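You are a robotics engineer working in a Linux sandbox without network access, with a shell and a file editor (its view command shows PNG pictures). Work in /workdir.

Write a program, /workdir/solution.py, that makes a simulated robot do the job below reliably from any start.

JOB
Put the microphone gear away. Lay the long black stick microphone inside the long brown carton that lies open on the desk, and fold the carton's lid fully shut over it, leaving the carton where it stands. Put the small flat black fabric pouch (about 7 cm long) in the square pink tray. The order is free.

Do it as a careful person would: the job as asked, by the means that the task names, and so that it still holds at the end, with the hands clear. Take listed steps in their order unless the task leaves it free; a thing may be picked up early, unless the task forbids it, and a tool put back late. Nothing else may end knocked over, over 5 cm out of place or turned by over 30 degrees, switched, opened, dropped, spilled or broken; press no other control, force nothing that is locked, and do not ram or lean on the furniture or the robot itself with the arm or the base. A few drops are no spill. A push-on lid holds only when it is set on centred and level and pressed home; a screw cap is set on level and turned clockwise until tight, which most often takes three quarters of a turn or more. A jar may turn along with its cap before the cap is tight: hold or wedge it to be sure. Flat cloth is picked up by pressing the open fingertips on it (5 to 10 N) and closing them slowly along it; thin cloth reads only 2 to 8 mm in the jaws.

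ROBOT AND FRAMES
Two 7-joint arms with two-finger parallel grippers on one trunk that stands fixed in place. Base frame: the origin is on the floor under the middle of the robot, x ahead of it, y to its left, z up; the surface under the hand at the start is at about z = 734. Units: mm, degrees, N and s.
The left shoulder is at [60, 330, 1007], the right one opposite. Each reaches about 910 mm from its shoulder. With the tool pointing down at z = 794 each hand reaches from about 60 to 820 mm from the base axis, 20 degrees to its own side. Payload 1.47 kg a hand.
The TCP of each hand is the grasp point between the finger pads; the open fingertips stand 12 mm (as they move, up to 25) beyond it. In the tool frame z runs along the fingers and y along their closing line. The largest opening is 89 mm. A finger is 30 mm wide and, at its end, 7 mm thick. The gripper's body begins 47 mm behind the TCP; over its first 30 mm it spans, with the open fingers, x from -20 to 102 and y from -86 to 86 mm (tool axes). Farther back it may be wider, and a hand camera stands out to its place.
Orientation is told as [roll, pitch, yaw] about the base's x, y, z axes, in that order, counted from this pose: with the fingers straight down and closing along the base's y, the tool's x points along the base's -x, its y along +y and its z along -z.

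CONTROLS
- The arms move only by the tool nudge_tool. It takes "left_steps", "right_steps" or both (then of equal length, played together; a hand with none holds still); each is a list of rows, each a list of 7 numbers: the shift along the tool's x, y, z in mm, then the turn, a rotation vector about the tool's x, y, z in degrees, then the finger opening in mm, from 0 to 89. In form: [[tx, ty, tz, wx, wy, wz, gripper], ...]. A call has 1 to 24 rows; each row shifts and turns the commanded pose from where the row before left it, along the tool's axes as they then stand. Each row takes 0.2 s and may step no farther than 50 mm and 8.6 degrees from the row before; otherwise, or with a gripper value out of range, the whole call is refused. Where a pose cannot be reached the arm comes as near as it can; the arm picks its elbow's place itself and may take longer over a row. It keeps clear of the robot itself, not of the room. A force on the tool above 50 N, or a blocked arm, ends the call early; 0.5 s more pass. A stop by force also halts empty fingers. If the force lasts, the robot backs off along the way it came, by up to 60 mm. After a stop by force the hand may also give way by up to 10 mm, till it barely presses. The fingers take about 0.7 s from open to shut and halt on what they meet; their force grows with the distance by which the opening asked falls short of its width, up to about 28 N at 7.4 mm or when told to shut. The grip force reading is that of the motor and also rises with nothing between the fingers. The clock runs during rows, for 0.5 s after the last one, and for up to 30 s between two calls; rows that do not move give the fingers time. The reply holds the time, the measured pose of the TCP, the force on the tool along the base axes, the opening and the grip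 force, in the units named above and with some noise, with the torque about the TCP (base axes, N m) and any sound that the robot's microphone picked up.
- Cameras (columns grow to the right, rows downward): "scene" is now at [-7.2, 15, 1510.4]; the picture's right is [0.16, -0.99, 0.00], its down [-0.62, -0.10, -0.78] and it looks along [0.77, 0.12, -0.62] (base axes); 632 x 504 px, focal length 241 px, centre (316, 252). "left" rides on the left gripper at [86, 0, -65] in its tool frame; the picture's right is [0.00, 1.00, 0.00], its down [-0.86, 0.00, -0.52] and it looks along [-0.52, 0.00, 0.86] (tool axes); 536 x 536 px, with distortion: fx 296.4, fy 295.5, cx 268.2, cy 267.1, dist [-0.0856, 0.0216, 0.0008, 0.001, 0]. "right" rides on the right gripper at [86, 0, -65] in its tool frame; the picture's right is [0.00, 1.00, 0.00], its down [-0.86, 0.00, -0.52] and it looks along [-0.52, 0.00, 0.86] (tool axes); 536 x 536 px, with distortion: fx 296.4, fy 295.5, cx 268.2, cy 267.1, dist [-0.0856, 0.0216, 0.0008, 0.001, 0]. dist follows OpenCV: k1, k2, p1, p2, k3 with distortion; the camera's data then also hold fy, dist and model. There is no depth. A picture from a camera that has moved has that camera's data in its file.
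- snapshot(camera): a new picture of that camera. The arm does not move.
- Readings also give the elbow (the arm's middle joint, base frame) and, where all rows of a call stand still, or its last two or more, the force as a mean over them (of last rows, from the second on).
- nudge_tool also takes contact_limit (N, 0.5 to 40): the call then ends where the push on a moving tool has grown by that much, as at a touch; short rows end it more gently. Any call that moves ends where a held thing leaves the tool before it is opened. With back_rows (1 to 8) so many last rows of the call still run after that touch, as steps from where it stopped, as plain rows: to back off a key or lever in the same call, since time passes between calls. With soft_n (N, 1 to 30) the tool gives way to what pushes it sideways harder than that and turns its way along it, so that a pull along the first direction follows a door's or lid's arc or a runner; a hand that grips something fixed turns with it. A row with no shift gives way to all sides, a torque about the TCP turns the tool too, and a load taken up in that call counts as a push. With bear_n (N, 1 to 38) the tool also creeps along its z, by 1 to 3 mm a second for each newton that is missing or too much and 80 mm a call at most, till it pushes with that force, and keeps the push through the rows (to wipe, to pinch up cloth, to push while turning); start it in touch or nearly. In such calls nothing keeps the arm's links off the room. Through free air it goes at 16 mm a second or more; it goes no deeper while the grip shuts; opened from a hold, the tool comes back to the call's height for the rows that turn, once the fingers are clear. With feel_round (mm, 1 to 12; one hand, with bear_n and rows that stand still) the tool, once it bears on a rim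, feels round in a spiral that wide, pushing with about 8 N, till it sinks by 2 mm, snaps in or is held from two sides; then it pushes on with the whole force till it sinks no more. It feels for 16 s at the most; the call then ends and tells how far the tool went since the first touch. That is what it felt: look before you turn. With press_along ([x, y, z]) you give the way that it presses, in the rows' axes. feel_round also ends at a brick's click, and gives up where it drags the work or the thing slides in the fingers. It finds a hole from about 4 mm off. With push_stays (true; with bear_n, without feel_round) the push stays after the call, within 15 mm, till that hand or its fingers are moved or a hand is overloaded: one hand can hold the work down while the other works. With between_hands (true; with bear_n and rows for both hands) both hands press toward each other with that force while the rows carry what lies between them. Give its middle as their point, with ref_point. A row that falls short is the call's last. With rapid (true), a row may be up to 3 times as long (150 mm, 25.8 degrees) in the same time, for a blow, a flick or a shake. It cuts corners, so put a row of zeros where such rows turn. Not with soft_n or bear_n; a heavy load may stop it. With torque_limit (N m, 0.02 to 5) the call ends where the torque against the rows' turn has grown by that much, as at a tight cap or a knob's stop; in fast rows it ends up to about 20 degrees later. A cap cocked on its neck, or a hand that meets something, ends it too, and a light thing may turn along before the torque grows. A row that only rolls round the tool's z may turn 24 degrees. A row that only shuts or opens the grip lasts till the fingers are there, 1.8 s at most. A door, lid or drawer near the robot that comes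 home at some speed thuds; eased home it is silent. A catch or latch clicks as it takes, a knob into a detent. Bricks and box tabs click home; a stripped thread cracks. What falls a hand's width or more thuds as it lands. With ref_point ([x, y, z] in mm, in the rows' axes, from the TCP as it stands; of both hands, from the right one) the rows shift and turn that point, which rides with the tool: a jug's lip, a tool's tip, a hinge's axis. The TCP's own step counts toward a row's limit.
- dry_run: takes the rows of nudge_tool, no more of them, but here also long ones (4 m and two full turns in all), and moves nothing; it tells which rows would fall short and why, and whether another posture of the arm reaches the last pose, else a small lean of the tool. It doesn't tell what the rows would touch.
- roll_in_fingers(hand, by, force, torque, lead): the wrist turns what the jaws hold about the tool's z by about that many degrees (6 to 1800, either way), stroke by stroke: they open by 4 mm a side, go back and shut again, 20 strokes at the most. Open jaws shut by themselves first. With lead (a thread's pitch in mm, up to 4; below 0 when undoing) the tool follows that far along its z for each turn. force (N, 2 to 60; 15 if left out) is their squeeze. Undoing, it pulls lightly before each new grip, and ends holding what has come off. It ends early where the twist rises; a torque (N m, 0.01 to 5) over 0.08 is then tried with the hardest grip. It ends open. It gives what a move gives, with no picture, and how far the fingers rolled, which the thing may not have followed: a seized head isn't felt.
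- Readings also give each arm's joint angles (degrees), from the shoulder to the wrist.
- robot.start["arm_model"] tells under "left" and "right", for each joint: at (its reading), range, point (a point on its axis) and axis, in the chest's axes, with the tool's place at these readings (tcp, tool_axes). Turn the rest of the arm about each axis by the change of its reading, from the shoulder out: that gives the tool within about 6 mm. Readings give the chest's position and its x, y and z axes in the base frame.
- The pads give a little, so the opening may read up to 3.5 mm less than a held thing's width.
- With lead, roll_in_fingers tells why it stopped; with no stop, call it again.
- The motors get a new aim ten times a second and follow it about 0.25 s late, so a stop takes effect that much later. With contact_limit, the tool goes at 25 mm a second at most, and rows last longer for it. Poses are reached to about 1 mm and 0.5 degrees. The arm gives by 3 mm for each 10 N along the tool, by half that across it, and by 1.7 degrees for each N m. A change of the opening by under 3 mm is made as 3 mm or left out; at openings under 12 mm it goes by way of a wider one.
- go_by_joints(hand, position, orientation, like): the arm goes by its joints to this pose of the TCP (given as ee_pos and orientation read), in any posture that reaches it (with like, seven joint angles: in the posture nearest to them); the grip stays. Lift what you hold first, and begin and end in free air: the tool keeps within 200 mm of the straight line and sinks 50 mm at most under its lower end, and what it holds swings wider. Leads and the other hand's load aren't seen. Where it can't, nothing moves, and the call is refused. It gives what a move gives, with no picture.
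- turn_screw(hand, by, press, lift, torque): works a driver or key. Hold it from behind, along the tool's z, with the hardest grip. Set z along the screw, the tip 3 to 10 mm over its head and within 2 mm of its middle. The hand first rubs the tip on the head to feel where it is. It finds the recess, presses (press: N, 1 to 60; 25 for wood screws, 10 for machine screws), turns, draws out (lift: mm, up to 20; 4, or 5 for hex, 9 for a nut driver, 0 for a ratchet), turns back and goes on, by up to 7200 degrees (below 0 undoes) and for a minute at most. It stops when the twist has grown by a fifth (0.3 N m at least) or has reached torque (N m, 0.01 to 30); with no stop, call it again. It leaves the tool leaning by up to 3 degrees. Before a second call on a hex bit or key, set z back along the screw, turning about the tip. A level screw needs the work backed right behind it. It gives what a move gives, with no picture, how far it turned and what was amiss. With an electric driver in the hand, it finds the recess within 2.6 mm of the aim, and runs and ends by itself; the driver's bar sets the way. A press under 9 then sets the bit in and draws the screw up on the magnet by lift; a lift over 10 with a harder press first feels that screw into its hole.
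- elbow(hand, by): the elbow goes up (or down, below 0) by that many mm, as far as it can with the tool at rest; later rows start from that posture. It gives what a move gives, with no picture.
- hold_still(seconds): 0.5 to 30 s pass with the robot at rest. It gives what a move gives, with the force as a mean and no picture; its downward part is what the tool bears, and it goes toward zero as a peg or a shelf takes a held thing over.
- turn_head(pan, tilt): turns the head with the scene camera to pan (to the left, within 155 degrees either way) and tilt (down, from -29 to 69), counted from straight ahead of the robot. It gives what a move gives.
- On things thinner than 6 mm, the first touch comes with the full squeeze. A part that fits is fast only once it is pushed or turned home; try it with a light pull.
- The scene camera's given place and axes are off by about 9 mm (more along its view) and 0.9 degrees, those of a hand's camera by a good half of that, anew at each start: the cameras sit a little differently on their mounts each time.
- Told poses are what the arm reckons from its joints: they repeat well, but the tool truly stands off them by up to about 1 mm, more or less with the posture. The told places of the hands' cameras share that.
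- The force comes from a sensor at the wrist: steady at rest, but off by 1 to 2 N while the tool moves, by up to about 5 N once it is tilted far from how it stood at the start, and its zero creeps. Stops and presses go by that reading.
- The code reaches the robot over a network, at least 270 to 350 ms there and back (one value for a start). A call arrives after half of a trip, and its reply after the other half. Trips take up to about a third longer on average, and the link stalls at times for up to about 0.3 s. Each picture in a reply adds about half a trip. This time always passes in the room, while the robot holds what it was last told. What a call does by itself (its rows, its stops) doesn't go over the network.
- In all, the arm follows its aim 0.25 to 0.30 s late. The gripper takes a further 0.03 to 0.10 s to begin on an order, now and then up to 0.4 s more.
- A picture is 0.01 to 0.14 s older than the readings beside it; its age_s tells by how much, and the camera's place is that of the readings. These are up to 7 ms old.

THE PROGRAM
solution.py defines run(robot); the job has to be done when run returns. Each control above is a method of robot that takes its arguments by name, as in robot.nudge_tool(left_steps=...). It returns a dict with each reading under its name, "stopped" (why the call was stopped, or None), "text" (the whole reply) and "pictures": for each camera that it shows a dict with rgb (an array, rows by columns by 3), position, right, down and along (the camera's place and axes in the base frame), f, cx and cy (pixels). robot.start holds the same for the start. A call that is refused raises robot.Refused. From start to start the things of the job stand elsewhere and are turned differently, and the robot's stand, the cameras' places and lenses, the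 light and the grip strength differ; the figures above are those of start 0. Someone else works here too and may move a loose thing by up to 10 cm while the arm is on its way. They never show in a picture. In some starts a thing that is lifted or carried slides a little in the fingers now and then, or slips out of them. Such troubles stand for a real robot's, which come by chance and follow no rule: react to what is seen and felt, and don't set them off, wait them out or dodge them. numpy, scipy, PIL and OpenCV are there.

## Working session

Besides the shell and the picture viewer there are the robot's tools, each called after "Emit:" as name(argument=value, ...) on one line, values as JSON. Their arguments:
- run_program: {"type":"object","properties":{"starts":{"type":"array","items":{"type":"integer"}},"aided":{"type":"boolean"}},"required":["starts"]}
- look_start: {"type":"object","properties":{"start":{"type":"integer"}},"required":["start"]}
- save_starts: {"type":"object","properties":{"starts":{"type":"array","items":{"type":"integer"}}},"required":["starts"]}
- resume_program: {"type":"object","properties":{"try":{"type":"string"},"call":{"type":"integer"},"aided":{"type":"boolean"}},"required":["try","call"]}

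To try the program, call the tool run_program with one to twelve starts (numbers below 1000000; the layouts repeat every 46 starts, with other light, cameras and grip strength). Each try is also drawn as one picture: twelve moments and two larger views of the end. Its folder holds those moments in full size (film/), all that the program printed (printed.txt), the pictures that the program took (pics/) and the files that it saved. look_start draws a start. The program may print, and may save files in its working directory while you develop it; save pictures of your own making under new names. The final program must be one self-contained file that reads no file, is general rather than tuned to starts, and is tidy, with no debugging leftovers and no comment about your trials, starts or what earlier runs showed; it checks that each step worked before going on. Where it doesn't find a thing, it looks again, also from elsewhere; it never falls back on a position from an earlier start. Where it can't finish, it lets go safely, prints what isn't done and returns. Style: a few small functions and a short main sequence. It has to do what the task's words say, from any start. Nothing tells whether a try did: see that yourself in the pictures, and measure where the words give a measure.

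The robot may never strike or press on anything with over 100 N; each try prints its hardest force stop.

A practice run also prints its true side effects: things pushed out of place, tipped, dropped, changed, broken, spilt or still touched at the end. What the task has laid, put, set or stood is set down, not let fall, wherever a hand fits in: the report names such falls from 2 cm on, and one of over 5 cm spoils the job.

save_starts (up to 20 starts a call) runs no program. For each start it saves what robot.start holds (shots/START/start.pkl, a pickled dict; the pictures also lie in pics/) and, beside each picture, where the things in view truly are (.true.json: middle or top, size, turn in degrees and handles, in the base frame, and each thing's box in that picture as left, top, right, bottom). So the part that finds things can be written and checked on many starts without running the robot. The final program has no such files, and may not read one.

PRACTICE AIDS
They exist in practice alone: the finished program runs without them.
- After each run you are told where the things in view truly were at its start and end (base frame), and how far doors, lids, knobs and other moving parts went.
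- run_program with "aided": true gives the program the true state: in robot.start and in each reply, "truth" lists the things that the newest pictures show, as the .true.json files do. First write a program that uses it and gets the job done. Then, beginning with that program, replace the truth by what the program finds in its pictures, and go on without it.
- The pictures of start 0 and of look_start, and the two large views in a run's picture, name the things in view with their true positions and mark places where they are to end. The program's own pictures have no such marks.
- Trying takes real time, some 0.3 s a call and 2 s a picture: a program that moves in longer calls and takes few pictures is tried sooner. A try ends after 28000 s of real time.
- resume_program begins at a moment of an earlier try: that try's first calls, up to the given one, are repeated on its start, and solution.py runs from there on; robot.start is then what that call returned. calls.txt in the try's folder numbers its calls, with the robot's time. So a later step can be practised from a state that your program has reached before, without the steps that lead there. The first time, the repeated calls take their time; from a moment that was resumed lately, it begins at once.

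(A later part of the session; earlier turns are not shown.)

```bash
cd /workdir; mkdir -p dev; cat > dev/truth.py <<'E'
import json,pickle,glob,os
def truth(s):
    d={}
    for c in ('scene','left','right'):
        for t in json.load(open(f'/workdir/shots/{s}/pics/000_{c}.true.json'))['things']:
            n=t['name']+('_top' if 'top' in t else '')
            d.setdefault(n,t)
    return d
def start(s): return pickle.load(open(f'/workdir/shots/{s}/start.pkl','rb'))
E
python3 - <<'E'
import sys; sys.path.insert(0,'dev')
from truth import *
for s in range(50):
    d=truth(s); st=start(s)
    def f(n):
        t=d.get(n)
        if not t: return 'none'
        return '%s %s y%s t%s'%([int(x) for x in t['centre']],[int(x) for x in t['size']],int(t['yaw']),t['tilt'])
    l=d.get('brown microphone carton lid',{})
    print(s,'M',f('shotgun microphone'),'| C',f('brown microphone carton'),'| P',f('black microphone pouch'),'| T',f('pink tray'))
    print('     lid',l.get('pivot'),l.get('axis'),l.get('now'),l.get('handles'),'L',st['left_ee_pos'],st['left_orientation'],'R',st['right_ee_pos'],st['right_orientation'],st['head pan, tilt'])
E
```

```text
0 M [594, -107, 748] [200, 29, 29] y1 t0 | C [556, 337, 752] [246, 68, 36] y60 t0 | P [613, -177, 754] [12, 66, 40] y-15 t0 | T [800, -170, 749] [130, 150, 30] y-90 t0
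     lid [527.0, 354.0, 772.0] [-0.5, -0.86, 0.0] 120.0 [[500.0, 370.0, 828.0]] L [505.7, 394.5, 1041.5] [0.0, 0.0, 0.0] R [461.2, -42.6, 988.1] [0.0, 0.0, 0.0] [9.0, 38.6]
1 M [640, -137, 748] [200, 29, 29] y-80 t0 | C [512, 319, 752] [246, 68, 36] y-93 t0 | P [515, -111, 754] [12, 66, 40] y158 t0 | T none
     lid [546.0, 317.0, 772.0] [0.05, 1.0, 0.0] 120.0 [[577.0, 315.0, 828.0]] L [381.2, 262.0, 1090.9] [0.0, -0.1, -0.1] R [515.6, -572.1, 989.5] [0.0, 0.1, 0.0] [2.3, 45.3]
2 M [458, -232, 748] [200, 29, 29] y30 t0 | C [469, 17, 752] [246, 68, 36] y98 t0 | P [609, 94, 754] [12, 66, 40] y42 t0 | T [750, -170, 749] [130, 150, 30] y-90 t0
     lid [435.0, 12.0, 772.0] [0.14, -0.99, 0.0] 120.0 [[404.0, 8.0, 828.0]] L [437.5, 150.4, 1049.7] [0.1, 0.0, -0.1] R [550.3, -285.4, 997.0] [0.0, 0.1, -0.1] [7.2, 59.4]
3 M [593, -256, 748] [200, 29, 29] y-128 t0 | C [559, 142, 752] [246, 68, 36] y-179 t0 | P [658, 57, 754] [12, 66, 40] y-79 t0 | T [800, -220, 749] [130, 150, 30] y-90 t0
     lid [559.0, 108.0, 772.0] [1.0, 0.01, 0.0] 120.0 [[560.0, 77.0, 828.0]] L [418.2, 197.3, 1082.9] [0.1, -0.1, -0.1] R [441.1, -140.4, 985.5] [0.0, 0.0, 0.0] [5.4, 54.2]
4 M [518, -55, 748] [200, 29, 29] y0 t0 | C [563, 245, 752] [246, 68, 36] y-60 t0 | P [641, 15, 754] [12, 66, 40] y82 t0 | T none
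     lid [593.0, 262.0, 772.0] [-0.5, 0.87, 0.0] 120.0 [[620.0, 277.0, 828.0]] L [366.0, 283.6, 1090.6] [-0.1, 0.0, 0.0] R [389.8, -37.6, 1068.0] [0.0, 0.0, 0.0] [16.0, 51.9]
5 M [457, -280, 748] [200, 29, 29] y35 t0 | C [510, 216, 752] [246, 68, 36] y0 t0 | P [465, -159, 754] [12, 66, 40] y-10 t0 | T none
     lid [510.0, 250.0, 772.0] [-1.0, -0.01, 0.0] 120.0 [[509.0, 281.0, 828.0]] L [404.7, 224.8, 1058.9] [0.0, 0.0, 0.0] R [431.9, -165.7, 1074.3] [-0.2, 0.0, 0.0] [3.1, 48.6]
6 M [549, -176, 748] [200, 29, 29] y85 t0 | C [434, -14, 752] [246, 68, 36] y-81 t0 | P [573, 258, 754] [12, 66, 40] y46 t0 | T none
     lid [468.0, -9.0, 772.0] [-0.16, 0.99, 0.0] 120.0 [[498.0, -4.0, 828.0]] L [430.4, 170.3, 999.5] [0.0, 0.0, 0.0] R [421.0, -192.6, 1053.2] [-0.1, 0.0, -0.1] [-0.4, 43.3]
7 M [493, 0, 748] [200, 29, 29] y31 t0 | C [521, 127, 752] [246, 68, 36] y173 t0 | P [556, -130, 754] [12, 66, 40] y-139 t0 | T [700, -170, 749] [130, 150, 30] y-90 t0
     lid [517.0, 93.0, 772.0] [0.99, -0.11, 0.0] 120.0 [[514.0, 62.0, 828.0]] L [431.2, 168.5, 1001.6] [0.1, -0.1, -0.1] R [432.3, -165.0, 1050.1] [0.1, -0.2, 0.0] [-13.5, 61.2]
8 M [604, -88, 748] [200, 29, 29] y137 t0 | C [680, 140, 752] [246, 68, 36] y88 t0 | P [513, 39, 754] [12, 66, 40] y-169 t0 | T none
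     lid [646.0, 141.0, 772.0] [-0.03, -1.0, 0.0] 120.0 [[615.0, 142.0, 828.0]] L [413.9, 208.1, 1060.6] [0.0, -0.1, 0.0] R [380.4, -91.8, 1064.3] [0.0, 0.0, 0.1] [13.2, 52.1]
9 M [569, 5, 748] [200, 29, 29] y72 t0 | C [527, 268, 752] [246, 68, 36] y-127 t0 | P [445, 54, 754] [12, 66, 40] y122 t0 | T none
     lid [554.0, 248.0, 772.0] [0.59, 0.8, 0.0] 120.0 [[579.0, 229.0, 828.0]] L [442.0, 414.2, 1072.6] [0.0, 0.0, 0.0] R [388.2, -50.3, 1080.7] [0.0, 0.0, 0.0] [6.2, 47.5]
10 M [586, 1, 748] [200, 29, 29] y31 t0 | C [498, 364, 752] [246, 68, 36] y-34 t0 | P [432, 46, 754] [12, 66, 40] y57 t0 | T none
     lid [517.0, 392.0, 772.0] [-0.83, 0.56, 0.0] 120.0 [[535.0, 418.0, 828.0]] L [481.0, 425.7, 1012.0] [0.0, 0.0, 0.0] R [462.9, 5.5, 992.8] [0.0, 0.0, 0.0] [9.9, 56.3]
11 M [508, -212, 748] [200, 29, 29] y40 t0 | C [578, 235, 752] [246, 68, 36] y-8 t0 | P [646, -154, 754] [12, 66, 40] y-155 t0 | T none
     lid [583.0, 269.0, 772.0] [-0.99, 0.13, 0.0] 120.0 [[587.0, 299.0, 828.0]] L [421.3, 255.1, 1086.4] [0.0, -0.1, 0.0] R [449.6, -109.5, 1028.3] [-0.1, 0.1, 0.0] [4.0, 54.5]
12 M [413, -183, 748] [200, 29, 29] y77 t0 | C [488, 188, 752] [246, 68, 36] y-23 t0 | P [399, -19, 754] [12, 66, 40] y-79 t0 | T none
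     lid [501.0, 219.0, 772.0] [-0.92, 0.39, 0.0] 120.0 [[514.0, 248.0, 828.0]] L [405.2, 223.3, 1088.9] [0.0, 0.0, 0.0] R [369.8, -128.4, 1079.9] [0.0, 0.0, 0.0] [2.8, 43.1]
13 M [416, -88, 748] [200, 29, 29] y61 t0 | C [444, 332, 752] [246, 68, 36] y78 t0 | P [537, 10, 754] [12, 66, 40] y43 t0 | T [700, -120, 749] [130, 150, 30] y-90 t0
     lid [411.0, 339.0, 772.0] [-0.2, -0.98, 0.0] 120.0 [[380.0, 345.0, 828.0]] L [362.0, 288.9, 1085.0] [-0.1, -0.1, 0.2] R [461.6, -37.2, 1028.1] [0.1, 0.0, -0.1] [5.1, 47.6]
14 M [533, -223, 748] [200, 29, 29] y108 t0 | C [637, 95, 752] [246, 68, 36] y-79 t0 | P [505, 121, 754] [12, 66, 40] y-163 t0 | T none
     lid [670.0, 101.0, 772.0] [-0.19, 0.98, 0.0] 120.0 [[701.0, 108.0, 828.0]] L [414.3, 206.9, 1070.3] [-0.2, 0.0, 0.2] R [440.6, -142.9, 1031.8] [-0.1, 0.0, -0.1] [10.5, 37.4]
15 M [514, -5, 748] [200, 29, 29] y-179 t0 | C [452, 171, 752] [246, 68, 36] y-14 t0 | P [422, -92, 754] [12, 66, 40] y104 t0 | T [700, -120, 749] [130, 150, 30] y-90 t0
     lid [460.0, 204.0, 772.0] [-0.97, 0.24, 0.0] 120.0 [[467.0, 234.0, 828.0]] L [478.5, 251.2, 984.8] [0.0, -0.1, 0.0] R [444.0, -132.2, 988.5] [0.0, 0.1, -0.1] [7.4, 59.2]
16 M [421, -102, 748] [200, 29, 29] y35 t0 | C [508, 265, 752] [246, 68, 36] y-120 t0 | P [499, 101, 754] [12, 66, 40] y52 t0 | T none
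     lid [537.0, 248.0, 772.0] [0.5, 0.86, 0.0] 120.0 [[564.0, 232.0, 828.0]] L [474.6, 405.5, 1018.6] [0.0, 0.0, -0.1] R [461.9, -25.3, 997.6] [0.0, 0.0, 0.0] [23.2, 58.7]
17 M [455, -78, 748] [200, 29, 29] y-115 t0 | C [513, 314, 752] [246, 68, 36] y21 t0 | P [633, 132, 754] [12, 66, 40] y83 t0 | T [750, -170, 749] [130, 150, 30] y-90 t0
     lid [501.0, 346.0, 772.0] [-0.93, -0.36, 0.0] 120.0 [[490.0, 375.0, 828.0]] L [481.1, 430.7, 1011.1] [0.0, 0.0, 0.0] R [553.6, -34.3, 991.6] [0.0, -0.1, -0.1] [5.6, 58.5]
18 M [491, -318, 748] [200, 29, 29] y-51 t0 | C [433, 136, 752] [246, 68, 36] y-89 t0 | P [613, -171, 754] [12, 66, 40] y175 t0 | T none
     lid [467.0, 136.0, 772.0] [-0.01, 1.0, 0.0] 120.0 [[498.0, 137.0, 828.0]] L [372.7, 121.0, 1085.8] [-0.1, 0.0, 0.0] R [434.0, -160.8, 1060.9] [0.0, -0.1, -0.1] [-3.0, 46.9]
19 M [416, -200, 748] [200, 29, 29] y-96 t0 | C [450, 82, 752] [246, 68, 36] y-94 t0 | P [574, -35, 754] [12, 66, 40] y93 t0 | T [750, -120, 749] [130, 150, 30] y-90 t0
     lid [484.0, 80.0, 772.0] [0.07, 1.0, 0.0] 120.0 [[515.0, 77.0, 828.0]] L [404.3, 225.0, 1052.2] [0.0, 0.0, 0.0] R [543.1, -269.7, 1007.6] [-0.1, -0.1, 0.0] [10.5, 50.6]
20 M [541, -240, 748] [200, 29, 29] y94 t0 | C [483, 211, 752] [246, 68, 36] y156 t0 | P [597, -212, 754] [12, 66, 40] y3 t0 | T none
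     lid [469.0, 180.0, 772.0] [0.91, -0.41, 0.0] 120.0 [[457.0, 151.0, 828.0]] L [415.4, 204.5, 1029.5] [0.0, 0.0, 0.0] R [374.7, -113.9, 1085.1] [0.0, 0.0, 0.0] [-6.9, 44.1]
21 M [523, -311, 748] [200, 29, 29] y-31 t0 | C [562, 115, 752] [246, 68, 36] y-147 t0 | P [497, -58, 754] [12, 66, 40] y-101 t0 | T none
     lid [580.0, 86.0, 772.0] [0.84, 0.54, 0.0] 120.0 [[597.0, 60.0, 828.0]] L [415.8, 202.9, 1064.9] [0.0, 0.0, -0.1] R [434.6, -159.3, 1054.4] [0.0, -0.1, 0.0] [-1.4, 42.4]
22 M [416, -153, 748] [200, 29, 29] y-172 t0 | C [519, 131, 752] [246, 68, 36] y-54 t0 | P [569, -203, 754] [12, 66, 40] y176 t0 | T [700, -220, 749] [130, 150, 30] y-90 t0
     lid [547.0, 151.0, 772.0] [-0.58, 0.81, 0.0] 120.0 [[572.0, 169.0, 828.0]] L [430.4, 168.3, 1005.5] [0.0, 0.0, -0.1] R [437.7, -149.1, 987.9] [-0.1, 0.0, 0.0] [-9.5, 60.7]
23 M [534, -106, 748] [200, 29, 29] y-114 t0 | C [403, 180, 752] [246, 68, 36] y103 t0 | P [563, 100, 754] [12, 66, 40] y80 t0 | T [700, -120, 749] [130, 150, 30] y-90 t0
     lid [370.0, 172.0, 772.0] [0.23, -0.97, 0.0] 120.0 [[340.0, 165.0, 828.0]] L [389.8, 249.2, 1062.4] [0.0, 0.0, 0.0] R [444.0, -129.1, 1054.9] [0.0, 0.0, 0.0] [23.1, 52.5]
24 M [548, -229, 748] [200, 29, 29] y166 t0 | C [604, 45, 752] [246, 68, 36] y-4 t0 | P [543, -80, 754] [12, 66, 40] y81 t0 | T none
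     lid [606.0, 79.0, 772.0] [-1.0, 0.06, 0.0] 120.0 [[608.0, 110.0, 828.0]] L [452.8, 214.8, 1089.8] [0.0, 0.0, 0.0] R [401.5, -229.7, 1048.8] [0.0, 0.0, 0.0] [8.3, 52.7]
25 M [554, -137, 748] [200, 29, 29] y-39 t0 | C [531, 312, 752] [246, 68, 36] y-17 t0 | P [642, 149, 754] [12, 66, 40] y-43 t0 | T none
     lid [541.0, 344.0, 772.0] [-0.95, 0.3, 0.0] 120.0 [[551.0, 374.0, 828.0]] L [505.9, 425.2, 988.4] [0.0, 0.0, -0.1] R [455.3, -79.1, 1007.1] [0.0, 0.1, 0.1] [0.6, 54.3]
26 M [544, -313, 748] [200, 29, 29] y-53 t0 | C [478, 283, 752] [246, 68, 36] y125 t0 | P [623, 98, 754] [12, 66, 40] y-170 t0 | T none
     lid [450.0, 263.0, 772.0] [0.58, -0.82, 0.0] 120.0 [[425.0, 245.0, 828.0]] L [401.9, 351.4, 1055.2] [0.1, -0.1, -0.1] R [377.7, -101.7, 1065.8] [0.0, 0.2, -0.1] [1.2, 49.6]
27 M [524, -301, 748] [200, 29, 29] y-113 t0 | C [568, 212, 752] [246, 68, 36] y117 t0 | P [636, 22, 754] [12, 66, 40] y-13 t0 | T none
     lid [538.0, 196.0, 772.0] [0.46, -0.89, 0.0] 120.0 [[510.0, 182.0, 828.0]] L [467.8, 258.4, 1034.3] [0.0, 0.0, -0.1] R [430.4, -171.3, 1056.4] [0.0, -0.1, 0.0] [-10.0, 51.4]
28 M [557, -95, 748] [200, 29, 29] y61 t0 | C [524, 386, 752] [246, 68, 36] y-113 t0 | P [609, 85, 754] [12, 66, 40] y60 t0 | T [750, -120, 749] [130, 150, 30] y-90 t0
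     lid [555.0, 373.0, 772.0] [0.39, 0.92, 0.0] 120.0 [[584.0, 361.0, 828.0]] L [461.8, 402.7, 1026.5] [0.0, 0.0, 0.0] R [461.6, -35.1, 991.3] [0.0, 0.0, 0.0] [22.1, 64.1]
29 M [467, -219, 748] [200, 29, 29] y-128 t0 | C [505, 394, 752] [246, 68, 36] y-143 t0 | P [619, 144, 754] [12, 66, 40] y41 t0 | T none
     lid [526.0, 367.0, 772.0] [0.8, 0.6, 0.0] 120.0 [[544.0, 342.0, 828.0]] L [446.6, 459.3, 1047.6] [0.0, 0.0, -0.1] R [390.5, 27.4, 1074.1] [0.0, 0.0, 0.0] [13.4, 48.9]
30 M [496, -181, 748] [200, 29, 29] y113 t0 | C [387, 55, 752] [246, 68, 36] y86 t0 | P [562, 18, 754] [12, 66, 40] y-38 t0 | T [700, -170, 749] [130, 150, 30] y-90 t0
     lid [353.0, 57.0, 772.0] [-0.07, -1.0, 0.0] 120.0 [[322.0, 60.0, 828.0]] L [372.9, 119.6, 1074.1] [0.0, 0.0, 0.0] R [415.5, -204.0, 1063.5] [0.0, -0.1, 0.0] [-12.0, 47.6]
31 M [487, -175, 748] [200, 29, 29] y-83 t0 | C [566, 241, 752] [246, 68, 36] y120 t0 | P [474, 69, 754] [12, 66, 40] y10 t0 | T none
     lid [537.0, 224.0, 772.0] [0.5, -0.87, 0.0] 120.0 [[510.0, 208.0, 828.0]] L [434.0, 294.8, 1038.5] [0.1, -0.1, -0.1] R [442.2, -135.7, 1025.4] [0.0, 0.0, 0.0] [-3.9, 40.9]
32 M [472, -237, 748] [200, 29, 29] y90 t0 | C [579, 193, 752] [246, 68, 36] y-71 t0 | P [567, -153, 754] [12, 66, 40] y-173 t0 | T [750, -220, 749] [130, 150, 30] y-90 t0
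     lid [611.0, 204.0, 772.0] [-0.33, 0.94, 0.0] 120.0 [[641.0, 214.0, 828.0]] L [429.5, 171.9, 1033.9] [0.0, 0.0, 0.0] R [448.3, -113.5, 997.7] [-0.1, 0.1, 0.0] [-5.7, 49.9]
33 M [470, -330, 748] [200, 29, 29] y-52 t0 | C [510, 256, 752] [246, 68, 36] y100 t0 | P [418, 30, 754] [12, 66, 40] y-147 t0 | T none
     lid [477.0, 250.0, 772.0] [0.18, -0.98, 0.0] 120.0 [[446.0, 244.0, 828.0]] L [458.7, 315.1, 982.0] [0.0, 0.0, 0.0] R [379.5, -94.9, 1059.1] [0.0, 0.1, 0.1] [-7.4, 57.7]
34 M [486, -64, 748] [200, 29, 29] y-8 t0 | C [569, 271, 752] [246, 68, 36] y52 t0 | P [481, 16, 754] [12, 66, 40] y130 t0 | T [750, -170, 749] [130, 150, 30] y-90 t0
     lid [542.0, 292.0, 772.0] [-0.61, -0.79, 0.0] 120.0 [[517.0, 311.0, 828.0]] L [389.2, 250.4, 1087.6] [0.0, 0.0, 0.0] R [461.7, -32.1, 1021.9] [0.0, 0.0, 0.0] [7.1, 54.1]
35 M [447, -206, 748] [200, 29, 29] y-110 t0 | C [448, 292, 752] [246, 68, 36] y-176 t0 | P [350, -83, 754] [12, 66, 40] y-3 t0 | T none
     lid [450.0, 258.0, 772.0] [1.0, 0.07, 0.0] 120.0 [[453.0, 227.0, 828.0]] L [428.7, 318.5, 1001.9] [0.0, 0.0, 0.0] R [461.9, -27.8, 1089.4] [0.0, 0.0, 0.0] [-11.6, 60.2]
36 M [485, -204, 748] [200, 29, 29] y-160 t0 | C [533, 303, 752] [246, 68, 36] y114 t0 | P [505, -87, 754] [12, 66, 40] y-175 t0 | T [700, -120, 749] [130, 150, 30] y-90 t0
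     lid [502.0, 289.0, 772.0] [0.41, -0.91, 0.0] 120.0 [[474.0, 276.0, 828.0]] L [378.1, 267.3, 1082.2] [0.0, 0.0, 0.0] R [457.6, -71.1, 1027.0] [0.0, -0.1, -0.1] [17.8, 46.2]
37 M [592, -127, 748] [200, 29, 29] y-110 t0 | C [632, 144, 752] [246, 68, 36] y-125 t0 | P [485, 42, 754] [12, 66, 40] y122 t0 | T none
     lid [660.0, 125.0, 772.0] [0.57, 0.82, 0.0] 120.0 [[686.0, 107.0, 828.0]] L [451.1, 222.5, 1079.5] [0.0, 0.1, 0.0] R [449.1, -111.6, 1029.9] [0.0, 0.0, 0.0] [1.9, 39.6]
38 M [411, 39, 748] [200, 29, 29] y-94 t0 | C [602, 304, 752] [246, 68, 36] y-80 t0 | P [526, 55, 754] [12, 66, 40] y-171 t0 | T [750, -120, 749] [130, 150, 30] y-90 t0
     lid [636.0, 310.0, 772.0] [-0.17, 0.99, 0.0] 120.0 [[666.0, 315.0, 828.0]] L [435.6, 308.8, 1059.9] [0.0, 0.0, -0.1] R [462.8, -8.5, 1024.7] [0.0, 0.0, 0.0] [5.8, 52.5]
39 M [498, -113, 748] [200, 29, 29] y-29 t0 | C [467, 256, 752] [246, 68, 36] y-75 t0 | P [541, -278, 754] [12, 66, 40] y177 t0 | T [700, -220, 749] [130, 150, 30] y-90 t0
     lid [500.0, 264.0, 772.0] [-0.25, 0.97, 0.0] 120.0 [[530.0, 272.0, 828.0]] L [406.8, 220.1, 1089.2] [0.1, -0.1, 0.2] R [457.0, -73.9, 1012.2] [0.0, 0.0, 0.0] [6.1, 59.1]
40 M [485, -105, 748] [200, 29, 29] y-90 t0 | C [507, 238, 752] [246, 68, 36] y13 t0 | P [503, 65, 754] [12, 66, 40] y-130 t0 | T none
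     lid [499.0, 271.0, 772.0] [-0.97, -0.22, 0.0] 120.0 [[492.0, 301.0, 828.0]] L [408.9, 306.7, 1070.3] [0.0, 0.0, 0.0] R [388.2, -56.8, 1064.7] [0.2, 0.0, 0.2] [-1.0, 42.8]
41 M [506, -102, 748] [200, 29, 29] y-41 t0 | C [547, 227, 752] [246, 68, 36] y115 t0 | P [661, -97, 754] [12, 66, 40] y20 t0 | T none
     lid [516.0, 213.0, 772.0] [0.42, -0.91, 0.0] 120.0 [[488.0, 200.0, 828.0]] L [537.8, 350.2, 990.7] [0.1, -0.1, 0.0] R [453.7, -91.9, 992.8] [0.0, -0.1, 0.0] [18.2, 63.0]
42 M [470, -99, 748] [200, 29, 29] y-86 t0 | C [519, 130, 752] [246, 68, 36] y7 t0 | P [445, -259, 754] [12, 66, 40] y-20 t0 | T none
     lid [515.0, 164.0, 772.0] [-0.99, -0.12, 0.0] 120.0 [[511.0, 195.0, 828.0]] L [487.7, 216.8, 984.0] [0.0, 0.0, -0.1] R [436.8, -152.7, 1055.7] [0.0, -0.1, 0.0] [-12.4, 47.0]
43 M [493, -198, 748] [200, 29, 29] y-28 t0 | C [546, 329, 752] [246, 68, 36] y84 t0 | P [566, 83, 754] [12, 66, 40] y179 t0 | T [700, -120, 749] [130, 150, 30] y-90 t0
     lid [512.0, 333.0, 772.0] [-0.11, -0.99, 0.0] 120.0 [[481.0, 336.0, 828.0]] L [452.3, 454.0, 1042.1] [0.0, 0.0, 0.0] R [456.8, -75.0, 1030.8] [0.0, 0.0, 0.0] [9.5, 53.1]
44 M [597, -154, 748] [200, 29, 29] y100 t0 | C [571, 210, 752] [246, 68, 36] y84 t0 | P [594, 19, 754] [12, 66, 40] y153 t0 | T [750, -170, 749] [130, 150, 30] y-90 t0
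     lid [537.0, 213.0, 772.0] [-0.1, -1.0, 0.0] 120.0 [[506.0, 216.0, 828.0]] L [385.3, 256.7, 1090.5] [0.0, 0.0, 0.0] R [447.3, -120.6, 1000.4] [0.1, 0.1, -0.1] [11.8, 48.3]
45 M [463, -282, 748] [200, 29, 29] y-117 t0 | C [622, 229, 752] [246, 68, 36] y86 t0 | P [516, -33, 754] [12, 66, 40] y-49 t0 | T [750, -170, 749] [130, 150, 30] y-90 t0
     lid [588.0, 231.0, 772.0] [-0.07, -1.0, 0.0] 120.0 [[557.0, 234.0, 828.0]] L [429.7, 317.0, 1005.3] [0.0, 0.0, 0.0] R [449.6, -108.2, 994.8] [0.0, 0.0, 0.0] [4.2, 49.1]
46 M [594, -107, 748] [200, 29, 29] y1 t0 | C [556, 337, 752] [246, 68, 36] y60 t0 | P [613, -177, 754] [12, 66, 40] y-15 t0 | T none
     lid [527.0, 354.0, 772.0] [-0.5, -0.86, 0.0] 120.0 [[500.0, 370.0, 828.0]] L [391.8, 246.1, 1067.6] [0.0, 0.0, 0.1] R [462.4, -21.1, 1081.4] [0.0, 0.0, 0.0] [10.1, 49.7]
47 M [640, -137, 748] [200, 29, 29] y-80 t0 | C [512, 319, 752] [246, 68, 36] y-93 t0 | P [515, -111, 754] [12, 66, 40] y158 t0 | T none
     lid [546.0, 317.0, 772.0] [0.05, 1.0, 0.0] 120.0 [[577.0, 315.0, 828.0]] L [479.7, 450.3, 1088.0] [0.0, 0.1, 0.0] R [390.4, -26.1, 1083.8] [0.0, 0.0, 0.0] [20.8, 48.7]
48 M [458, -232, 748] [200, 29, 29] y30 t0 | C [469, 17, 752] [246, 68, 36] y98 t0 | P [609, 94, 754] [12, 66, 40] y42 t0 | T none
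     lid [435.0, 12.0, 772.0] [0.14, -0.99, 0.0] 120.0 [[404.0, 8.0, 828.0]] L [446.7, 121.9, 1031.8] [0.0, 0.0, 0.0] R [414.8, -205.8, 1049.3] [0.0, -0.1, 0.0] [-0.7, 46.5]
49 M [593, -256, 748] [200, 29, 29] y-128 t0 | C [559, 142, 752] [246, 68, 36] y-179 t0 | P [658, 57, 754] [12, 66, 40] y-79 t0 | T [800, -220, 749] [130, 150, 30] y-90 t0
     lid [559.0, 108.0, 772.0] [1.0, 0.01, 0.0] 120.0 [[560.0, 77.0, 828.0]] L [409.8, 215.4, 1081.6] [0.0, 0.0, 0.0] R [522.5, -232.6, 995.7] [0.0, -0.1, -0.1] [0.2, 50.8]
```

```bash
cd /workdir; cat > dev/sheet.py <<'E'
import sys,cv2,numpy as np
from truth import *
def sheet(ims,cols,out,scale=1.0):
    ims=[cv2.resize(i,None,fx=scale,fy=scale,interpolation=cv2.INTER_AREA if scale<1 else cv2.INTER_CUBIC) for i in ims]
    h=max(i.shape[0] for i in ims); w=max(i.shape[1] for i in ims)
    rows=(len(ims)+cols-1)//cols
    S=np.zeros((rows*h,cols*w,3),np.uint8)
    for k,i in enumerate(ims):
        S[k//cols*h:k//cols*h+i.shape[0],k%cols*w:k%cols*w+i.shape[1]]=i
    cv2.imwrite(out,S)
E
cd dev; python3 - <<'E'
from sheet import *
ims=[]
for s in range(1,7):
    st=start(s)
    for c in ('right','left'):
        ims.append(st['pictures'][c]['rgb'][:,:,::-1].copy())
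sheet(ims,4,'a.png',0.9)
ims=[start(s)['pictures']['scene']['rgb'][:,:,::-1].copy() for s in range(1,7)]
sheet(ims,3,'b.png',1)
E
```

```text
(no output)
```

View /workdir/dev/a.png

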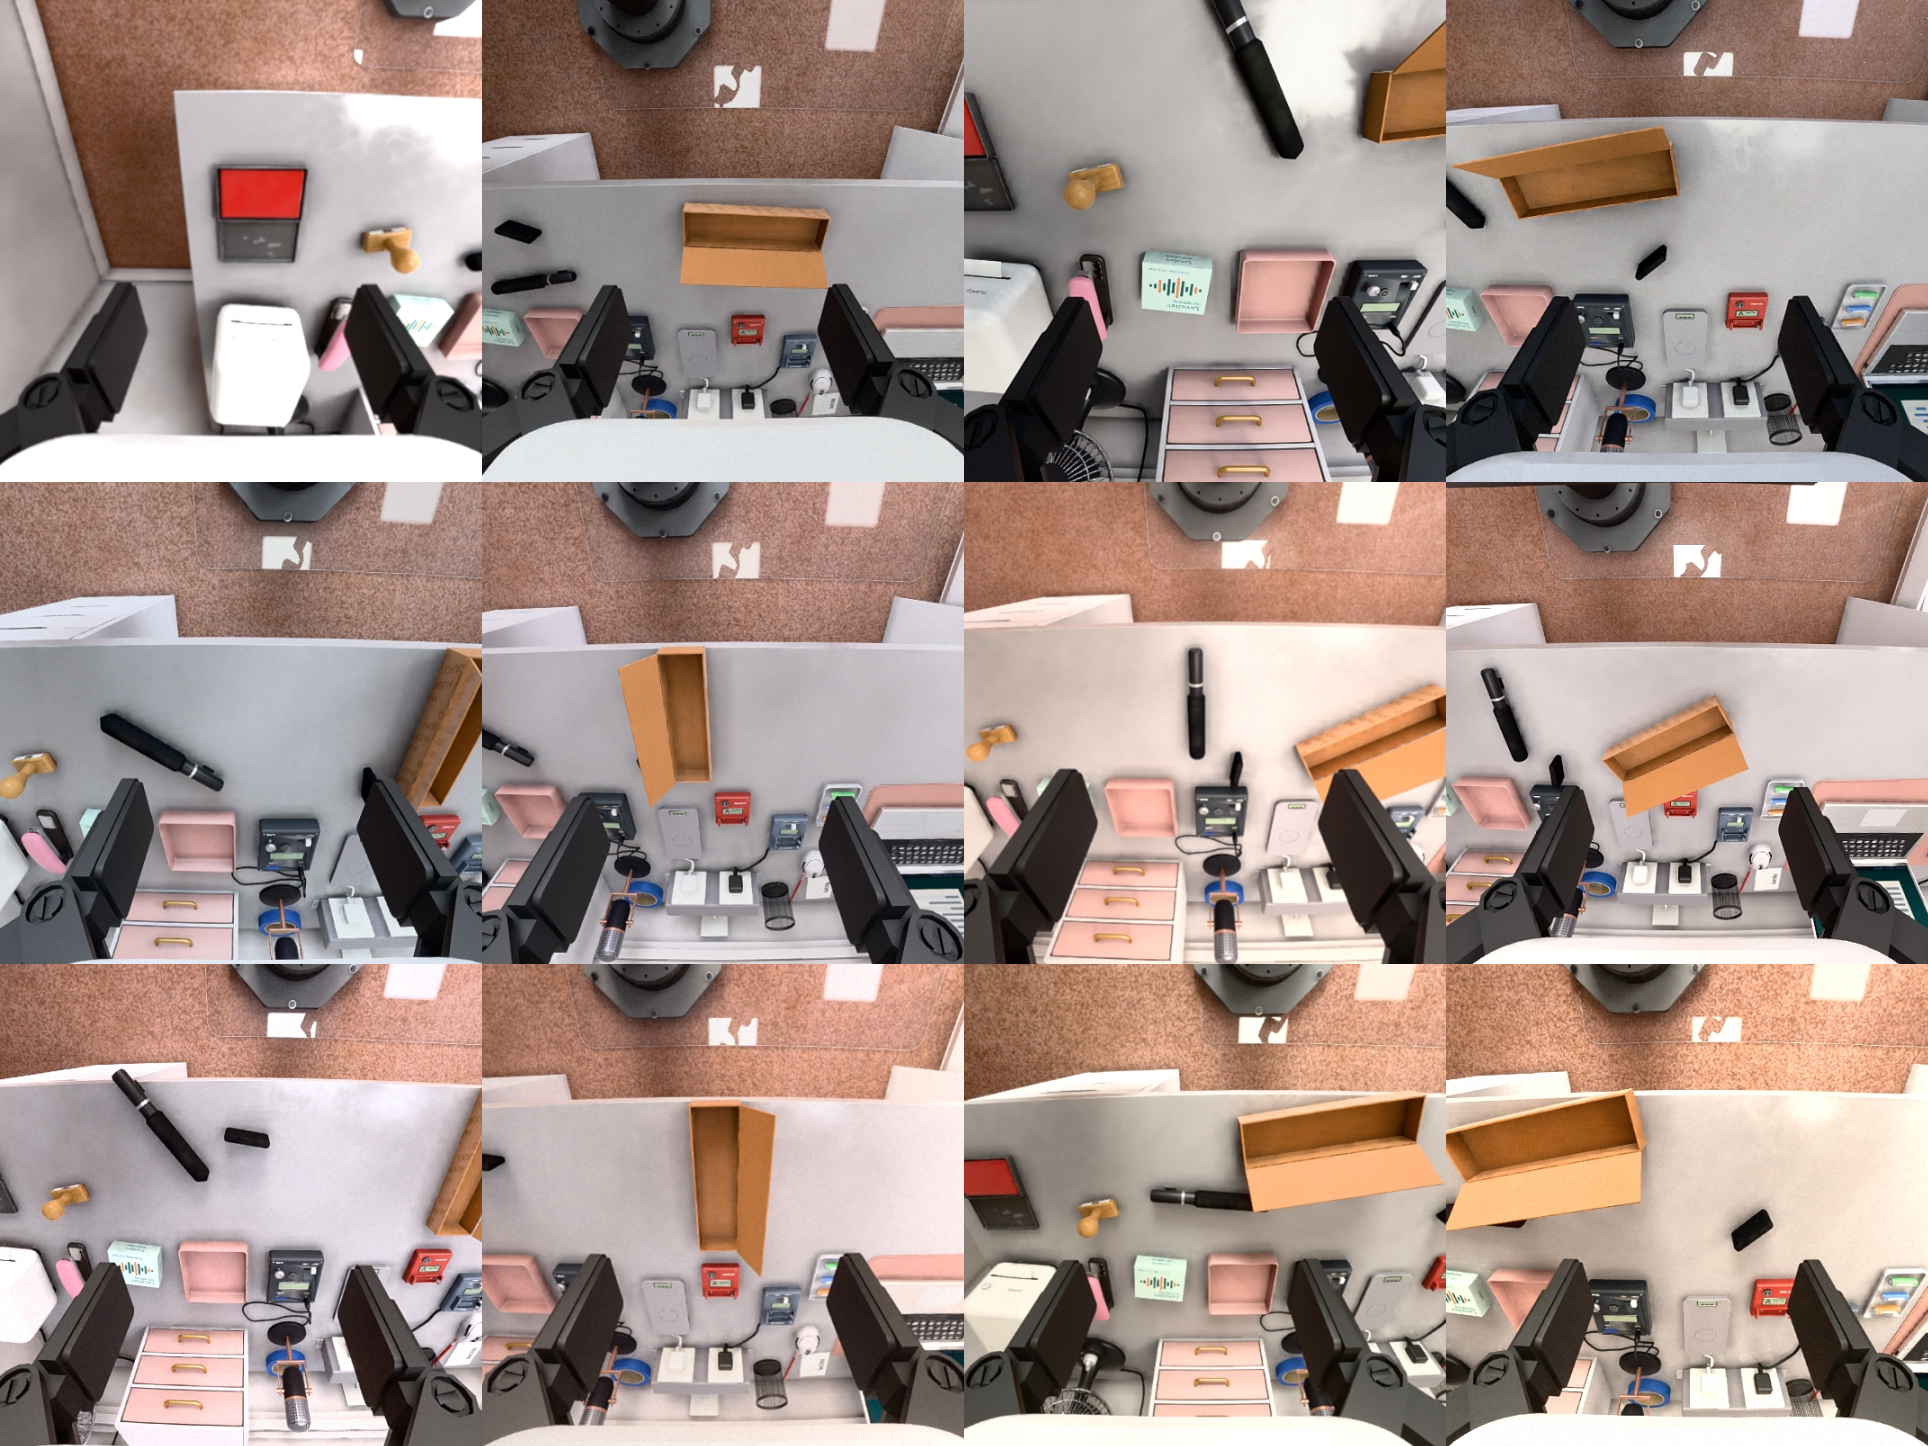

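View /workdir/dev/b.png

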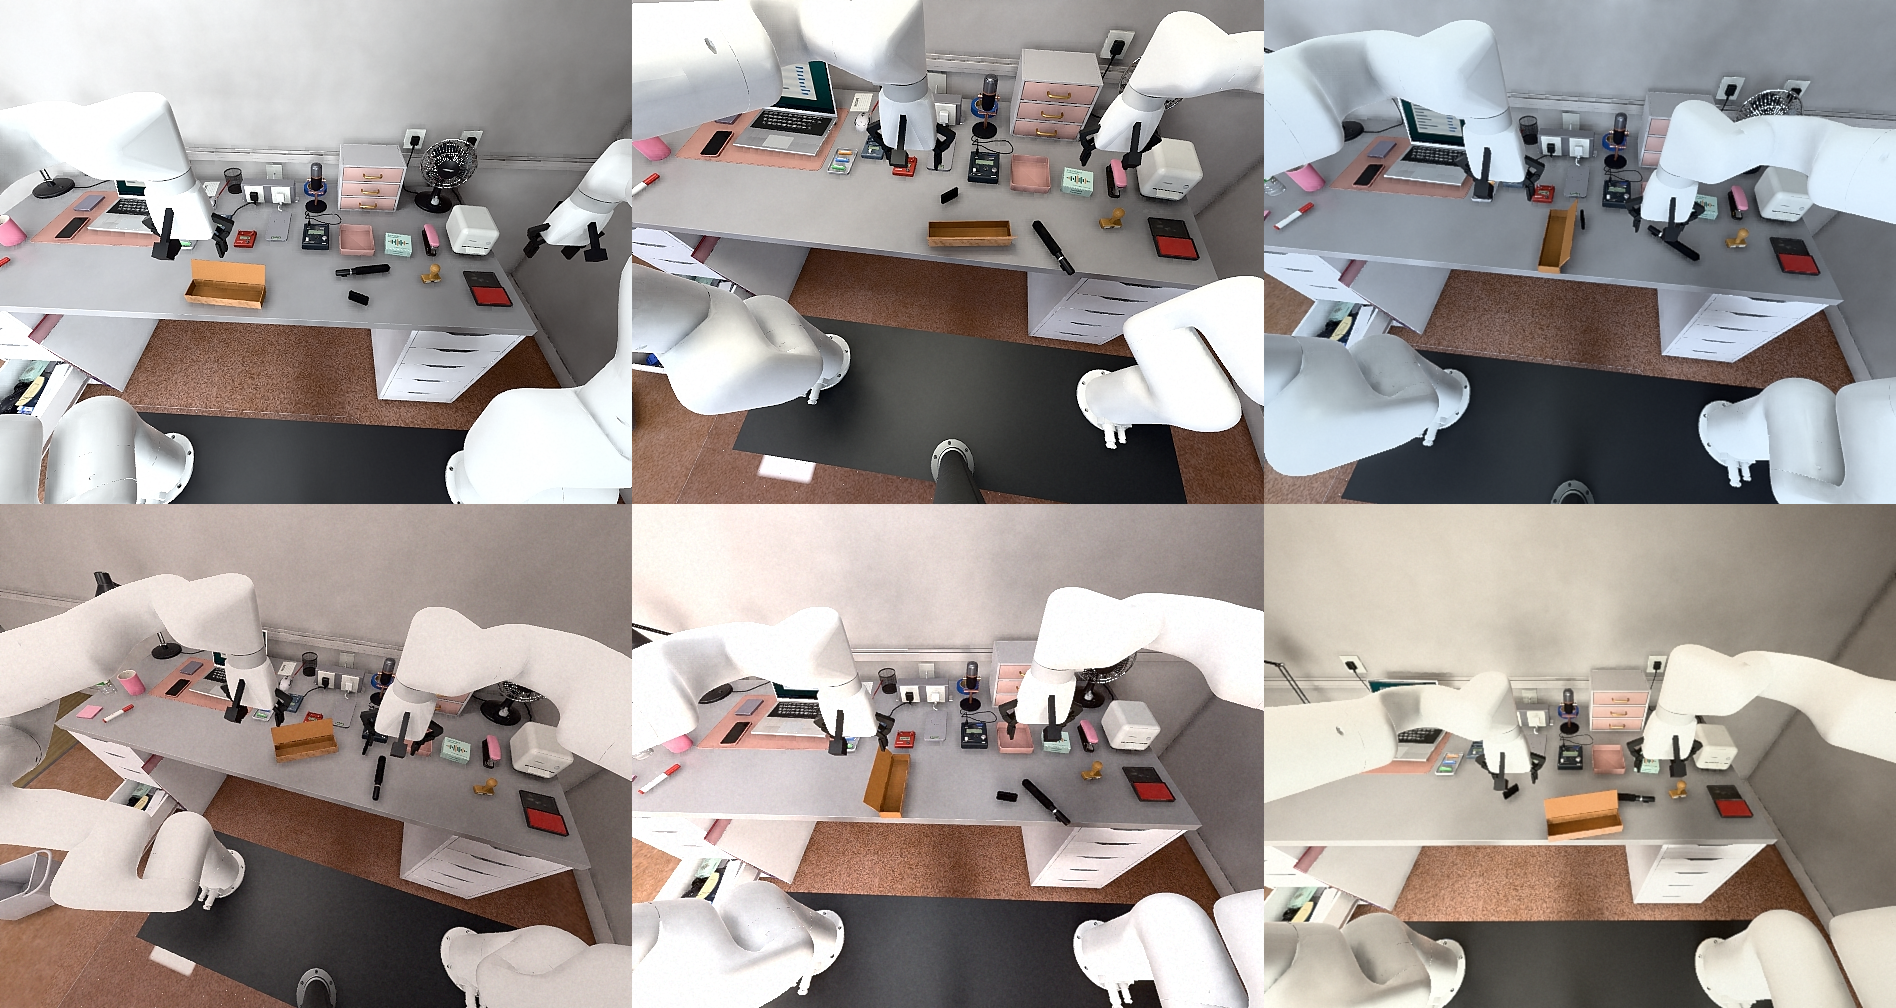

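```bash
cd /workdir; cat > dev/lib0.py <<'E'
import numpy as np, cv2, pickle, time
from scipy.spatial.transform import Rotation as Rot
DOWN = np.diag([-1.0, 1.0, -1.0])
SHOULDER = {"left": np.array([60., 330, 1007]), "right": np.array([60., -330, 1007])}
def rz(a): return Rot.from_euler("z", a, degrees=True).as_matrix()
def wrap(a, period=360): return (a + period / 2) % period - period / 2
class Arm:
    def __init__(s, robot, side):
        s.robot, s.side = robot, side
        s.take(robot.start); s.grip = s.opening
    def take(s, r):
        s.r = r
        s.p = np.array(r[s.side + "_ee_pos"], float)
        s.R = Rot.from_euler("xyz", r[s.side + "_orientation"], degrees=True).as_matrix() @ DOWN
        s.opening = r[s.side + "_opening"]; s.force = np.array(r[s.side + "_force"]); s.q = np.array(r[s.side + "_joint angles"])
        return r
    def rows(s, poses, step=45, turn=8, grip=None):
        p, R, out = s.p, s.R, []
        g = s.grip if grip is None else grip
        for p1, R1 in poses:
            p1 = np.array(p1, float)
            w = Rot.from_matrix(R.T @ R1).as_rotvec(degrees=True)
            n = max(1, int(np.ceil(max(np.linalg.norm(p1 - p) / step, np.linalg.norm(w) / turn))))
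            for k in range(n):
                out.append([*(R.T @ (p1 - p) / n), *(w / n), g])
                R = R @ Rot.from_rotvec(w / n, degrees=True).as_matrix()
            p = p1
        return [[float(v) for v in r] for r in out]
    def go(s, poses, step=45, turn=8, grip=None, **kw):
        if grip is not None: s.grip = grip
        rows = s.rows(poses, step, turn)
        for i in range(0, len(rows), 24):
            r = s.take(s.robot.nudge_tool(**{s.side + "_steps": rows[i:i + 24]}, **kw))
            if r["stopped"]: break
        return r
    def jaw(s, g):
        s.grip = g
        return s.take(s.robot.nudge_tool(**{s.side + "_steps": [[0, 0, 0, 0, 0, 0, g]]}))
    def joints(s, p, R, like=None):
        o = Rot.from_matrix(R @ DOWN).as_euler("xyz", degrees=True)
        kw = {} if like is None else {"like": [float(v) for v in like]}
        return s.take(s.robot.go_by_joints(hand=s.side, position=[float(v) for v in p], orientation=[float(v) for v in o], **kw))
def thing(r, name):
    for t in r["truth"]:
        if t["name"] == name and "centre" in t: return t
E
cat > dev/e1.py <<'E'
def run(robot):
    L, Rr = Arm(robot, "left"), Arm(robot, "right")
    print(type(robot.start["truth"]), robot.start["truth"] if not isinstance(robot.start["truth"], list) else len(robot.start["truth"]))
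    t=time.time()
    r = L.go([(L.p + [0, 0, 20], L.R)])
    print(time.time()-t, r["text"], r.keys(), r["pictures"].keys())
    r = robot.dry_run(right_steps=[[-300,0,200,0,0,0,80],[-200,0,0,0,0,0,80],[200,0,0,0,0,0,80],[0,0,0,0,0,-100,80]])
    print(r)
    r = robot.dry_run(right_steps=[[-100,0,100,0,0,0,80]])
    print(r)
    t=time.time()
    r = L.joints([560, 330, 900], rz(150) @ DOWN, like=[0,0,0,100,0,90,0])
    print(time.time()-t, r["text"], r["pictures"].keys())
    r = robot.snapshot(camera="left"); print(r["text"], r.keys())
    L.go([([556, 337, 850], rz(150) @ DOWN)])
    L.go([([556, 337, 850], rz(60) @ DOWN)])
    print(L.r["text"])
    r = Rr.joints([600, -140, 850], rz(180) @ DOWN, like=[0,0,0,100,0,90,0]); print(r["text"])
    Rr.go([([600, -140, 810], rz(180) @ DOWN)])
    Rr.go([([600, -140, 810], rz(-90) @ DOWN)])
    print(Rr.r["text"])
    Rr.go([([556, -20, 850], rz(-90) @ DOWN)])
    L.go([([556, 337, 950], rz(60) @ DOWN)])
    L.go([([450, 150, 950], rz(180) @ DOWN)],grip=30)
    r = robot.snapshot(camera="scene")
    print(L.r["text"])
E
cat dev/lib0.py dev/e1.py > solution.py
```

```text
(no output)
```

Emit:
run_program(starts=[0], aided=true)

```text
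start 0: the program ran to its end; ended at 28 s after 14 calls; force stops 0; side effects: none; picture: runs/004_start0/film.png
truly, at the start (base frame, mm): shotgun microphone middle [594.0, -107.0, 748.0], turned 1.0 degrees; brown microphone carton middle [556.0, 337.0, 752.0], turned 60.0 degrees; black microphone pouch middle [613.0, -177.0, 754.0], turned -15.0 degrees; pink tray top [800.0, -170.0, 737.0], turned -90.0 degrees; brown microphone carton lid middle [513.0, 362.0, 802.0], turned to 120.0 degrees (shut 0.0, open 170.0); gain dial middle [772.0, -44.0, 775.0], turned to 120.0 degrees (shut 0.0, open 240.0); recorder power switch middle [770.0, 22.0, 768.0], slid to 0.0 (shut 0.0, open 12.0); record key middle [786.0, -16.0, 766.0], slid to -0.0 (shut 0.0, open 2.0); rechargeable battery middle [747.0, 500.0, 745.0], turned -94.0 degrees; tester key middle [758.0, 253.0, 754.0], slid to -0.0 (shut 0.0, open 2.0); rechargeable battery middle [785.0, 500.0, 745.0], turned -90.0 degrees; voice recorder middle [810.0, -10.0, 749.0], turned -90.0 degrees; battery dish middle [785.0, 500.0, 740.0], turned -90.0 degrees; battery tester middle [785.0, 270.0, 748.0], turned -90.0 degrees; battery charger switch middle [830.0, 406.0, 758.0], slid to 0.0 (shut 0.0, open 12.0); pink tray middle [800.0, -170.0, 749.0], turned -90.0 degrees
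truly, at the end (base frame, mm): shotgun microphone middle [594.0, -107.0, 748.0], turned 1.0 degrees; brown microphone carton middle [556.0, 337.0, 752.0], turned 60.0 degrees; black microphone pouch middle [613.0, -177.0, 754.0], turned -15.0 degrees; pink tray top [800.0, -170.0, 737.0], turned -90.0 degrees; brown microphone carton lid middle [513.0, 362.0, 802.0], turned to 120.0 degrees (shut 0.0, open 170.0); voice recorder middle [810.0, -10.0, 749.0], turned -90.0 degrees; pink tray middle [800.0, -170.0, 749.0], turned -90.0 degrees; phone charging pad middle [880.0, 150.0, 739.0], turned -90.0 degrees; spare microphone box lid middle [780.0, -330.0, 763.0], turned to -0.0 degrees (shut 0.0, open 170.0); spare lavalier microphone box middle [780.0, -330.0, 748.0], turned -98.0 degrees; rubber stamp middle [620.0, -420.0, 773.0], turned -80.0 degrees
truly, parts that move: brown microphone carton lid turns from 0 (shut) to 170 (open) degrees: 120 at the start, 120 to 120 on the way, 120 at the end; gain dial turns from 0 (shut) to 240 (open) degrees: 120 at the start, 120 to 120 on the way, 120 at the end; recorder power switch slides from 0 (shut) to 12 (open) mm: 0 at the start, 0 to 0 on the way, 0 at the end; record key slides from 0 (shut) to 2 (open) mm: -0 at the start, -0 to -0 on the way, -0 at the end; tester key slides from 0 (shut) to 2 (open) mm: -0 at the start, -0 to -0 on the way, -0 at the end; battery charger switch slides from 0 (shut) to 12 (open) mm: 0 at the start, 0 to 0 on the way, 0 at the end; spare microphone box lid turns from 0 (shut) to 170 (open) degrees: -0 at the start, -0 to -0 on the way, -0 at the end
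 -143.7]
right_elbow: [120.0, -291.1, 1296.0]
left joints allow a turn about the tool's z of: [60.0, -300.0]
chest position: [-0.0, -0.2, 1007.0]
chest axes: [[1.0, 0.0, 0.0], [0.0, 1.0, 0.0], [0.0, 0.0, 1.0]]
head pan, tilt: [9.0, 38.6]
clock: 15.6
left_ee_pos: [556.1, 336.3, 850.5]
left_orientation: [0.2, 0.0, 59.9]
left_force: [-0.1, -0.4, -0.1]
left_wrist_torque: [0.05, -0.03, 0.01]
left_opening: 88.8
left_grip_force: 0.0
left_joint angles: [-13.5, 14.1, 13.3, 120.2, -4.5, 46.4, -117.6]
left_elbow: [180.1, 346.1, 1278.9]
right_ee_pos: [600.2, -139.9, 850.1]
right_orientation: [0.0, 0.0, 180.0]
right_force: [-0.3, 0.1, -0.1]
right_wrist_torque: [-0.02, -0.03, 0.02]
right_opening: 88.8
right_grip_force: 0.0
right_joint angles: [-3.5, 29.3, 26.7, 100.7, -15.9, 53.7, 29.8]
right_elbow: [245.1, -318.0, 1240.0]
chest position: [-0.0, -0.2, 1007.0]
chest axes: [[1.0, 0.0, 0.0], [0.0, 1.0, 0.0], [0.0, 0.0, 1.0]]
head pan, tilt: [9.0, 38.6]
clock: 19.9
left_ee_pos: [556.1, 336.3, 850.5]
left_orientation: [0.2, 0.0, 59.9]
left_force: [0.2, 0.0, 0.0]
left_wrist_torque: [0.0, 0.02, 0.0]
left_opening: 88.8
left_grip_force: 0.1
left_joint angles: [-13.5, 14.1, 13.3, 120.2, -4.5, 46.4, -117.6]
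left_elbow: [180.1, 346.1, 1278.9]
right_ee_pos: [600.1, -140.9, 808.5]
right_orientation: [0.0, 0.0, -89.9]
right_force: [-0.2, 0.0, 0.2]
right_wrist_torque: [-0.01, -0.03, 0.01]
right_opening: 88.8
right_grip_force: 0.1
right_joint angles: [-16.1, 38.5, 41.8, 101.3, -31.5, 52.4, -50.8]
right_elbow: [274.9, -356.0, 1212.0]
right joints allow a turn about the tool's z of: [280.0, -140.0]
chest position: [-0.0, -0.2, 1007.0]
chest axes: [[1.0, 0.0, 0.0], [0.0, 1.0, 0.0], [0.0, 0.0, 1.0]]
head pan, tilt: [9.0, 38.6]
clock: 27.1
left_ee_pos: [450.9, 149.6, 949.7]
left_orientation: [-0.2, -0.2, -179.6]
left_force: [0.2, -0.1, 0.1]
left_wrist_torque: [-0.01, 0.02, 0.01]
left_opening: 29.9
left_grip_force: 0.1
left_joint angles: [-2.8, -6.8, 26.7, 126.6, 3.4, 59.8, 22.4]
left_elbow: [73.0, 307.0, 1302.9]
right_ee_pos: [556.2, -20.3, 850.1]
right_orientation: [0.0, 0.0, -90.0]
right_force: [-0.3, -0.1, 0.4]
right_wrist_torque: [0.01, -0.03, 0.01]
right_opening: 88.8
right_grip_force: 0.1
right_joint angles: [-3.5, 37.1, 43.8, 96.3, -29.2, 58.6, -39.8]
right_elbow: [268.9, -306.0, 1218.0]
left joints allow a turn about the tool's z of: [200.0, -150.0]
chest position: [-0.1, -0.2, 1007.0]
chest axes: [[1.0, 0.0, 0.0001], [0.0, 1.0, 0.0], [-0.0001, 0.0, 1.0]]
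head pan, tilt: [9.0, 38.6]
```

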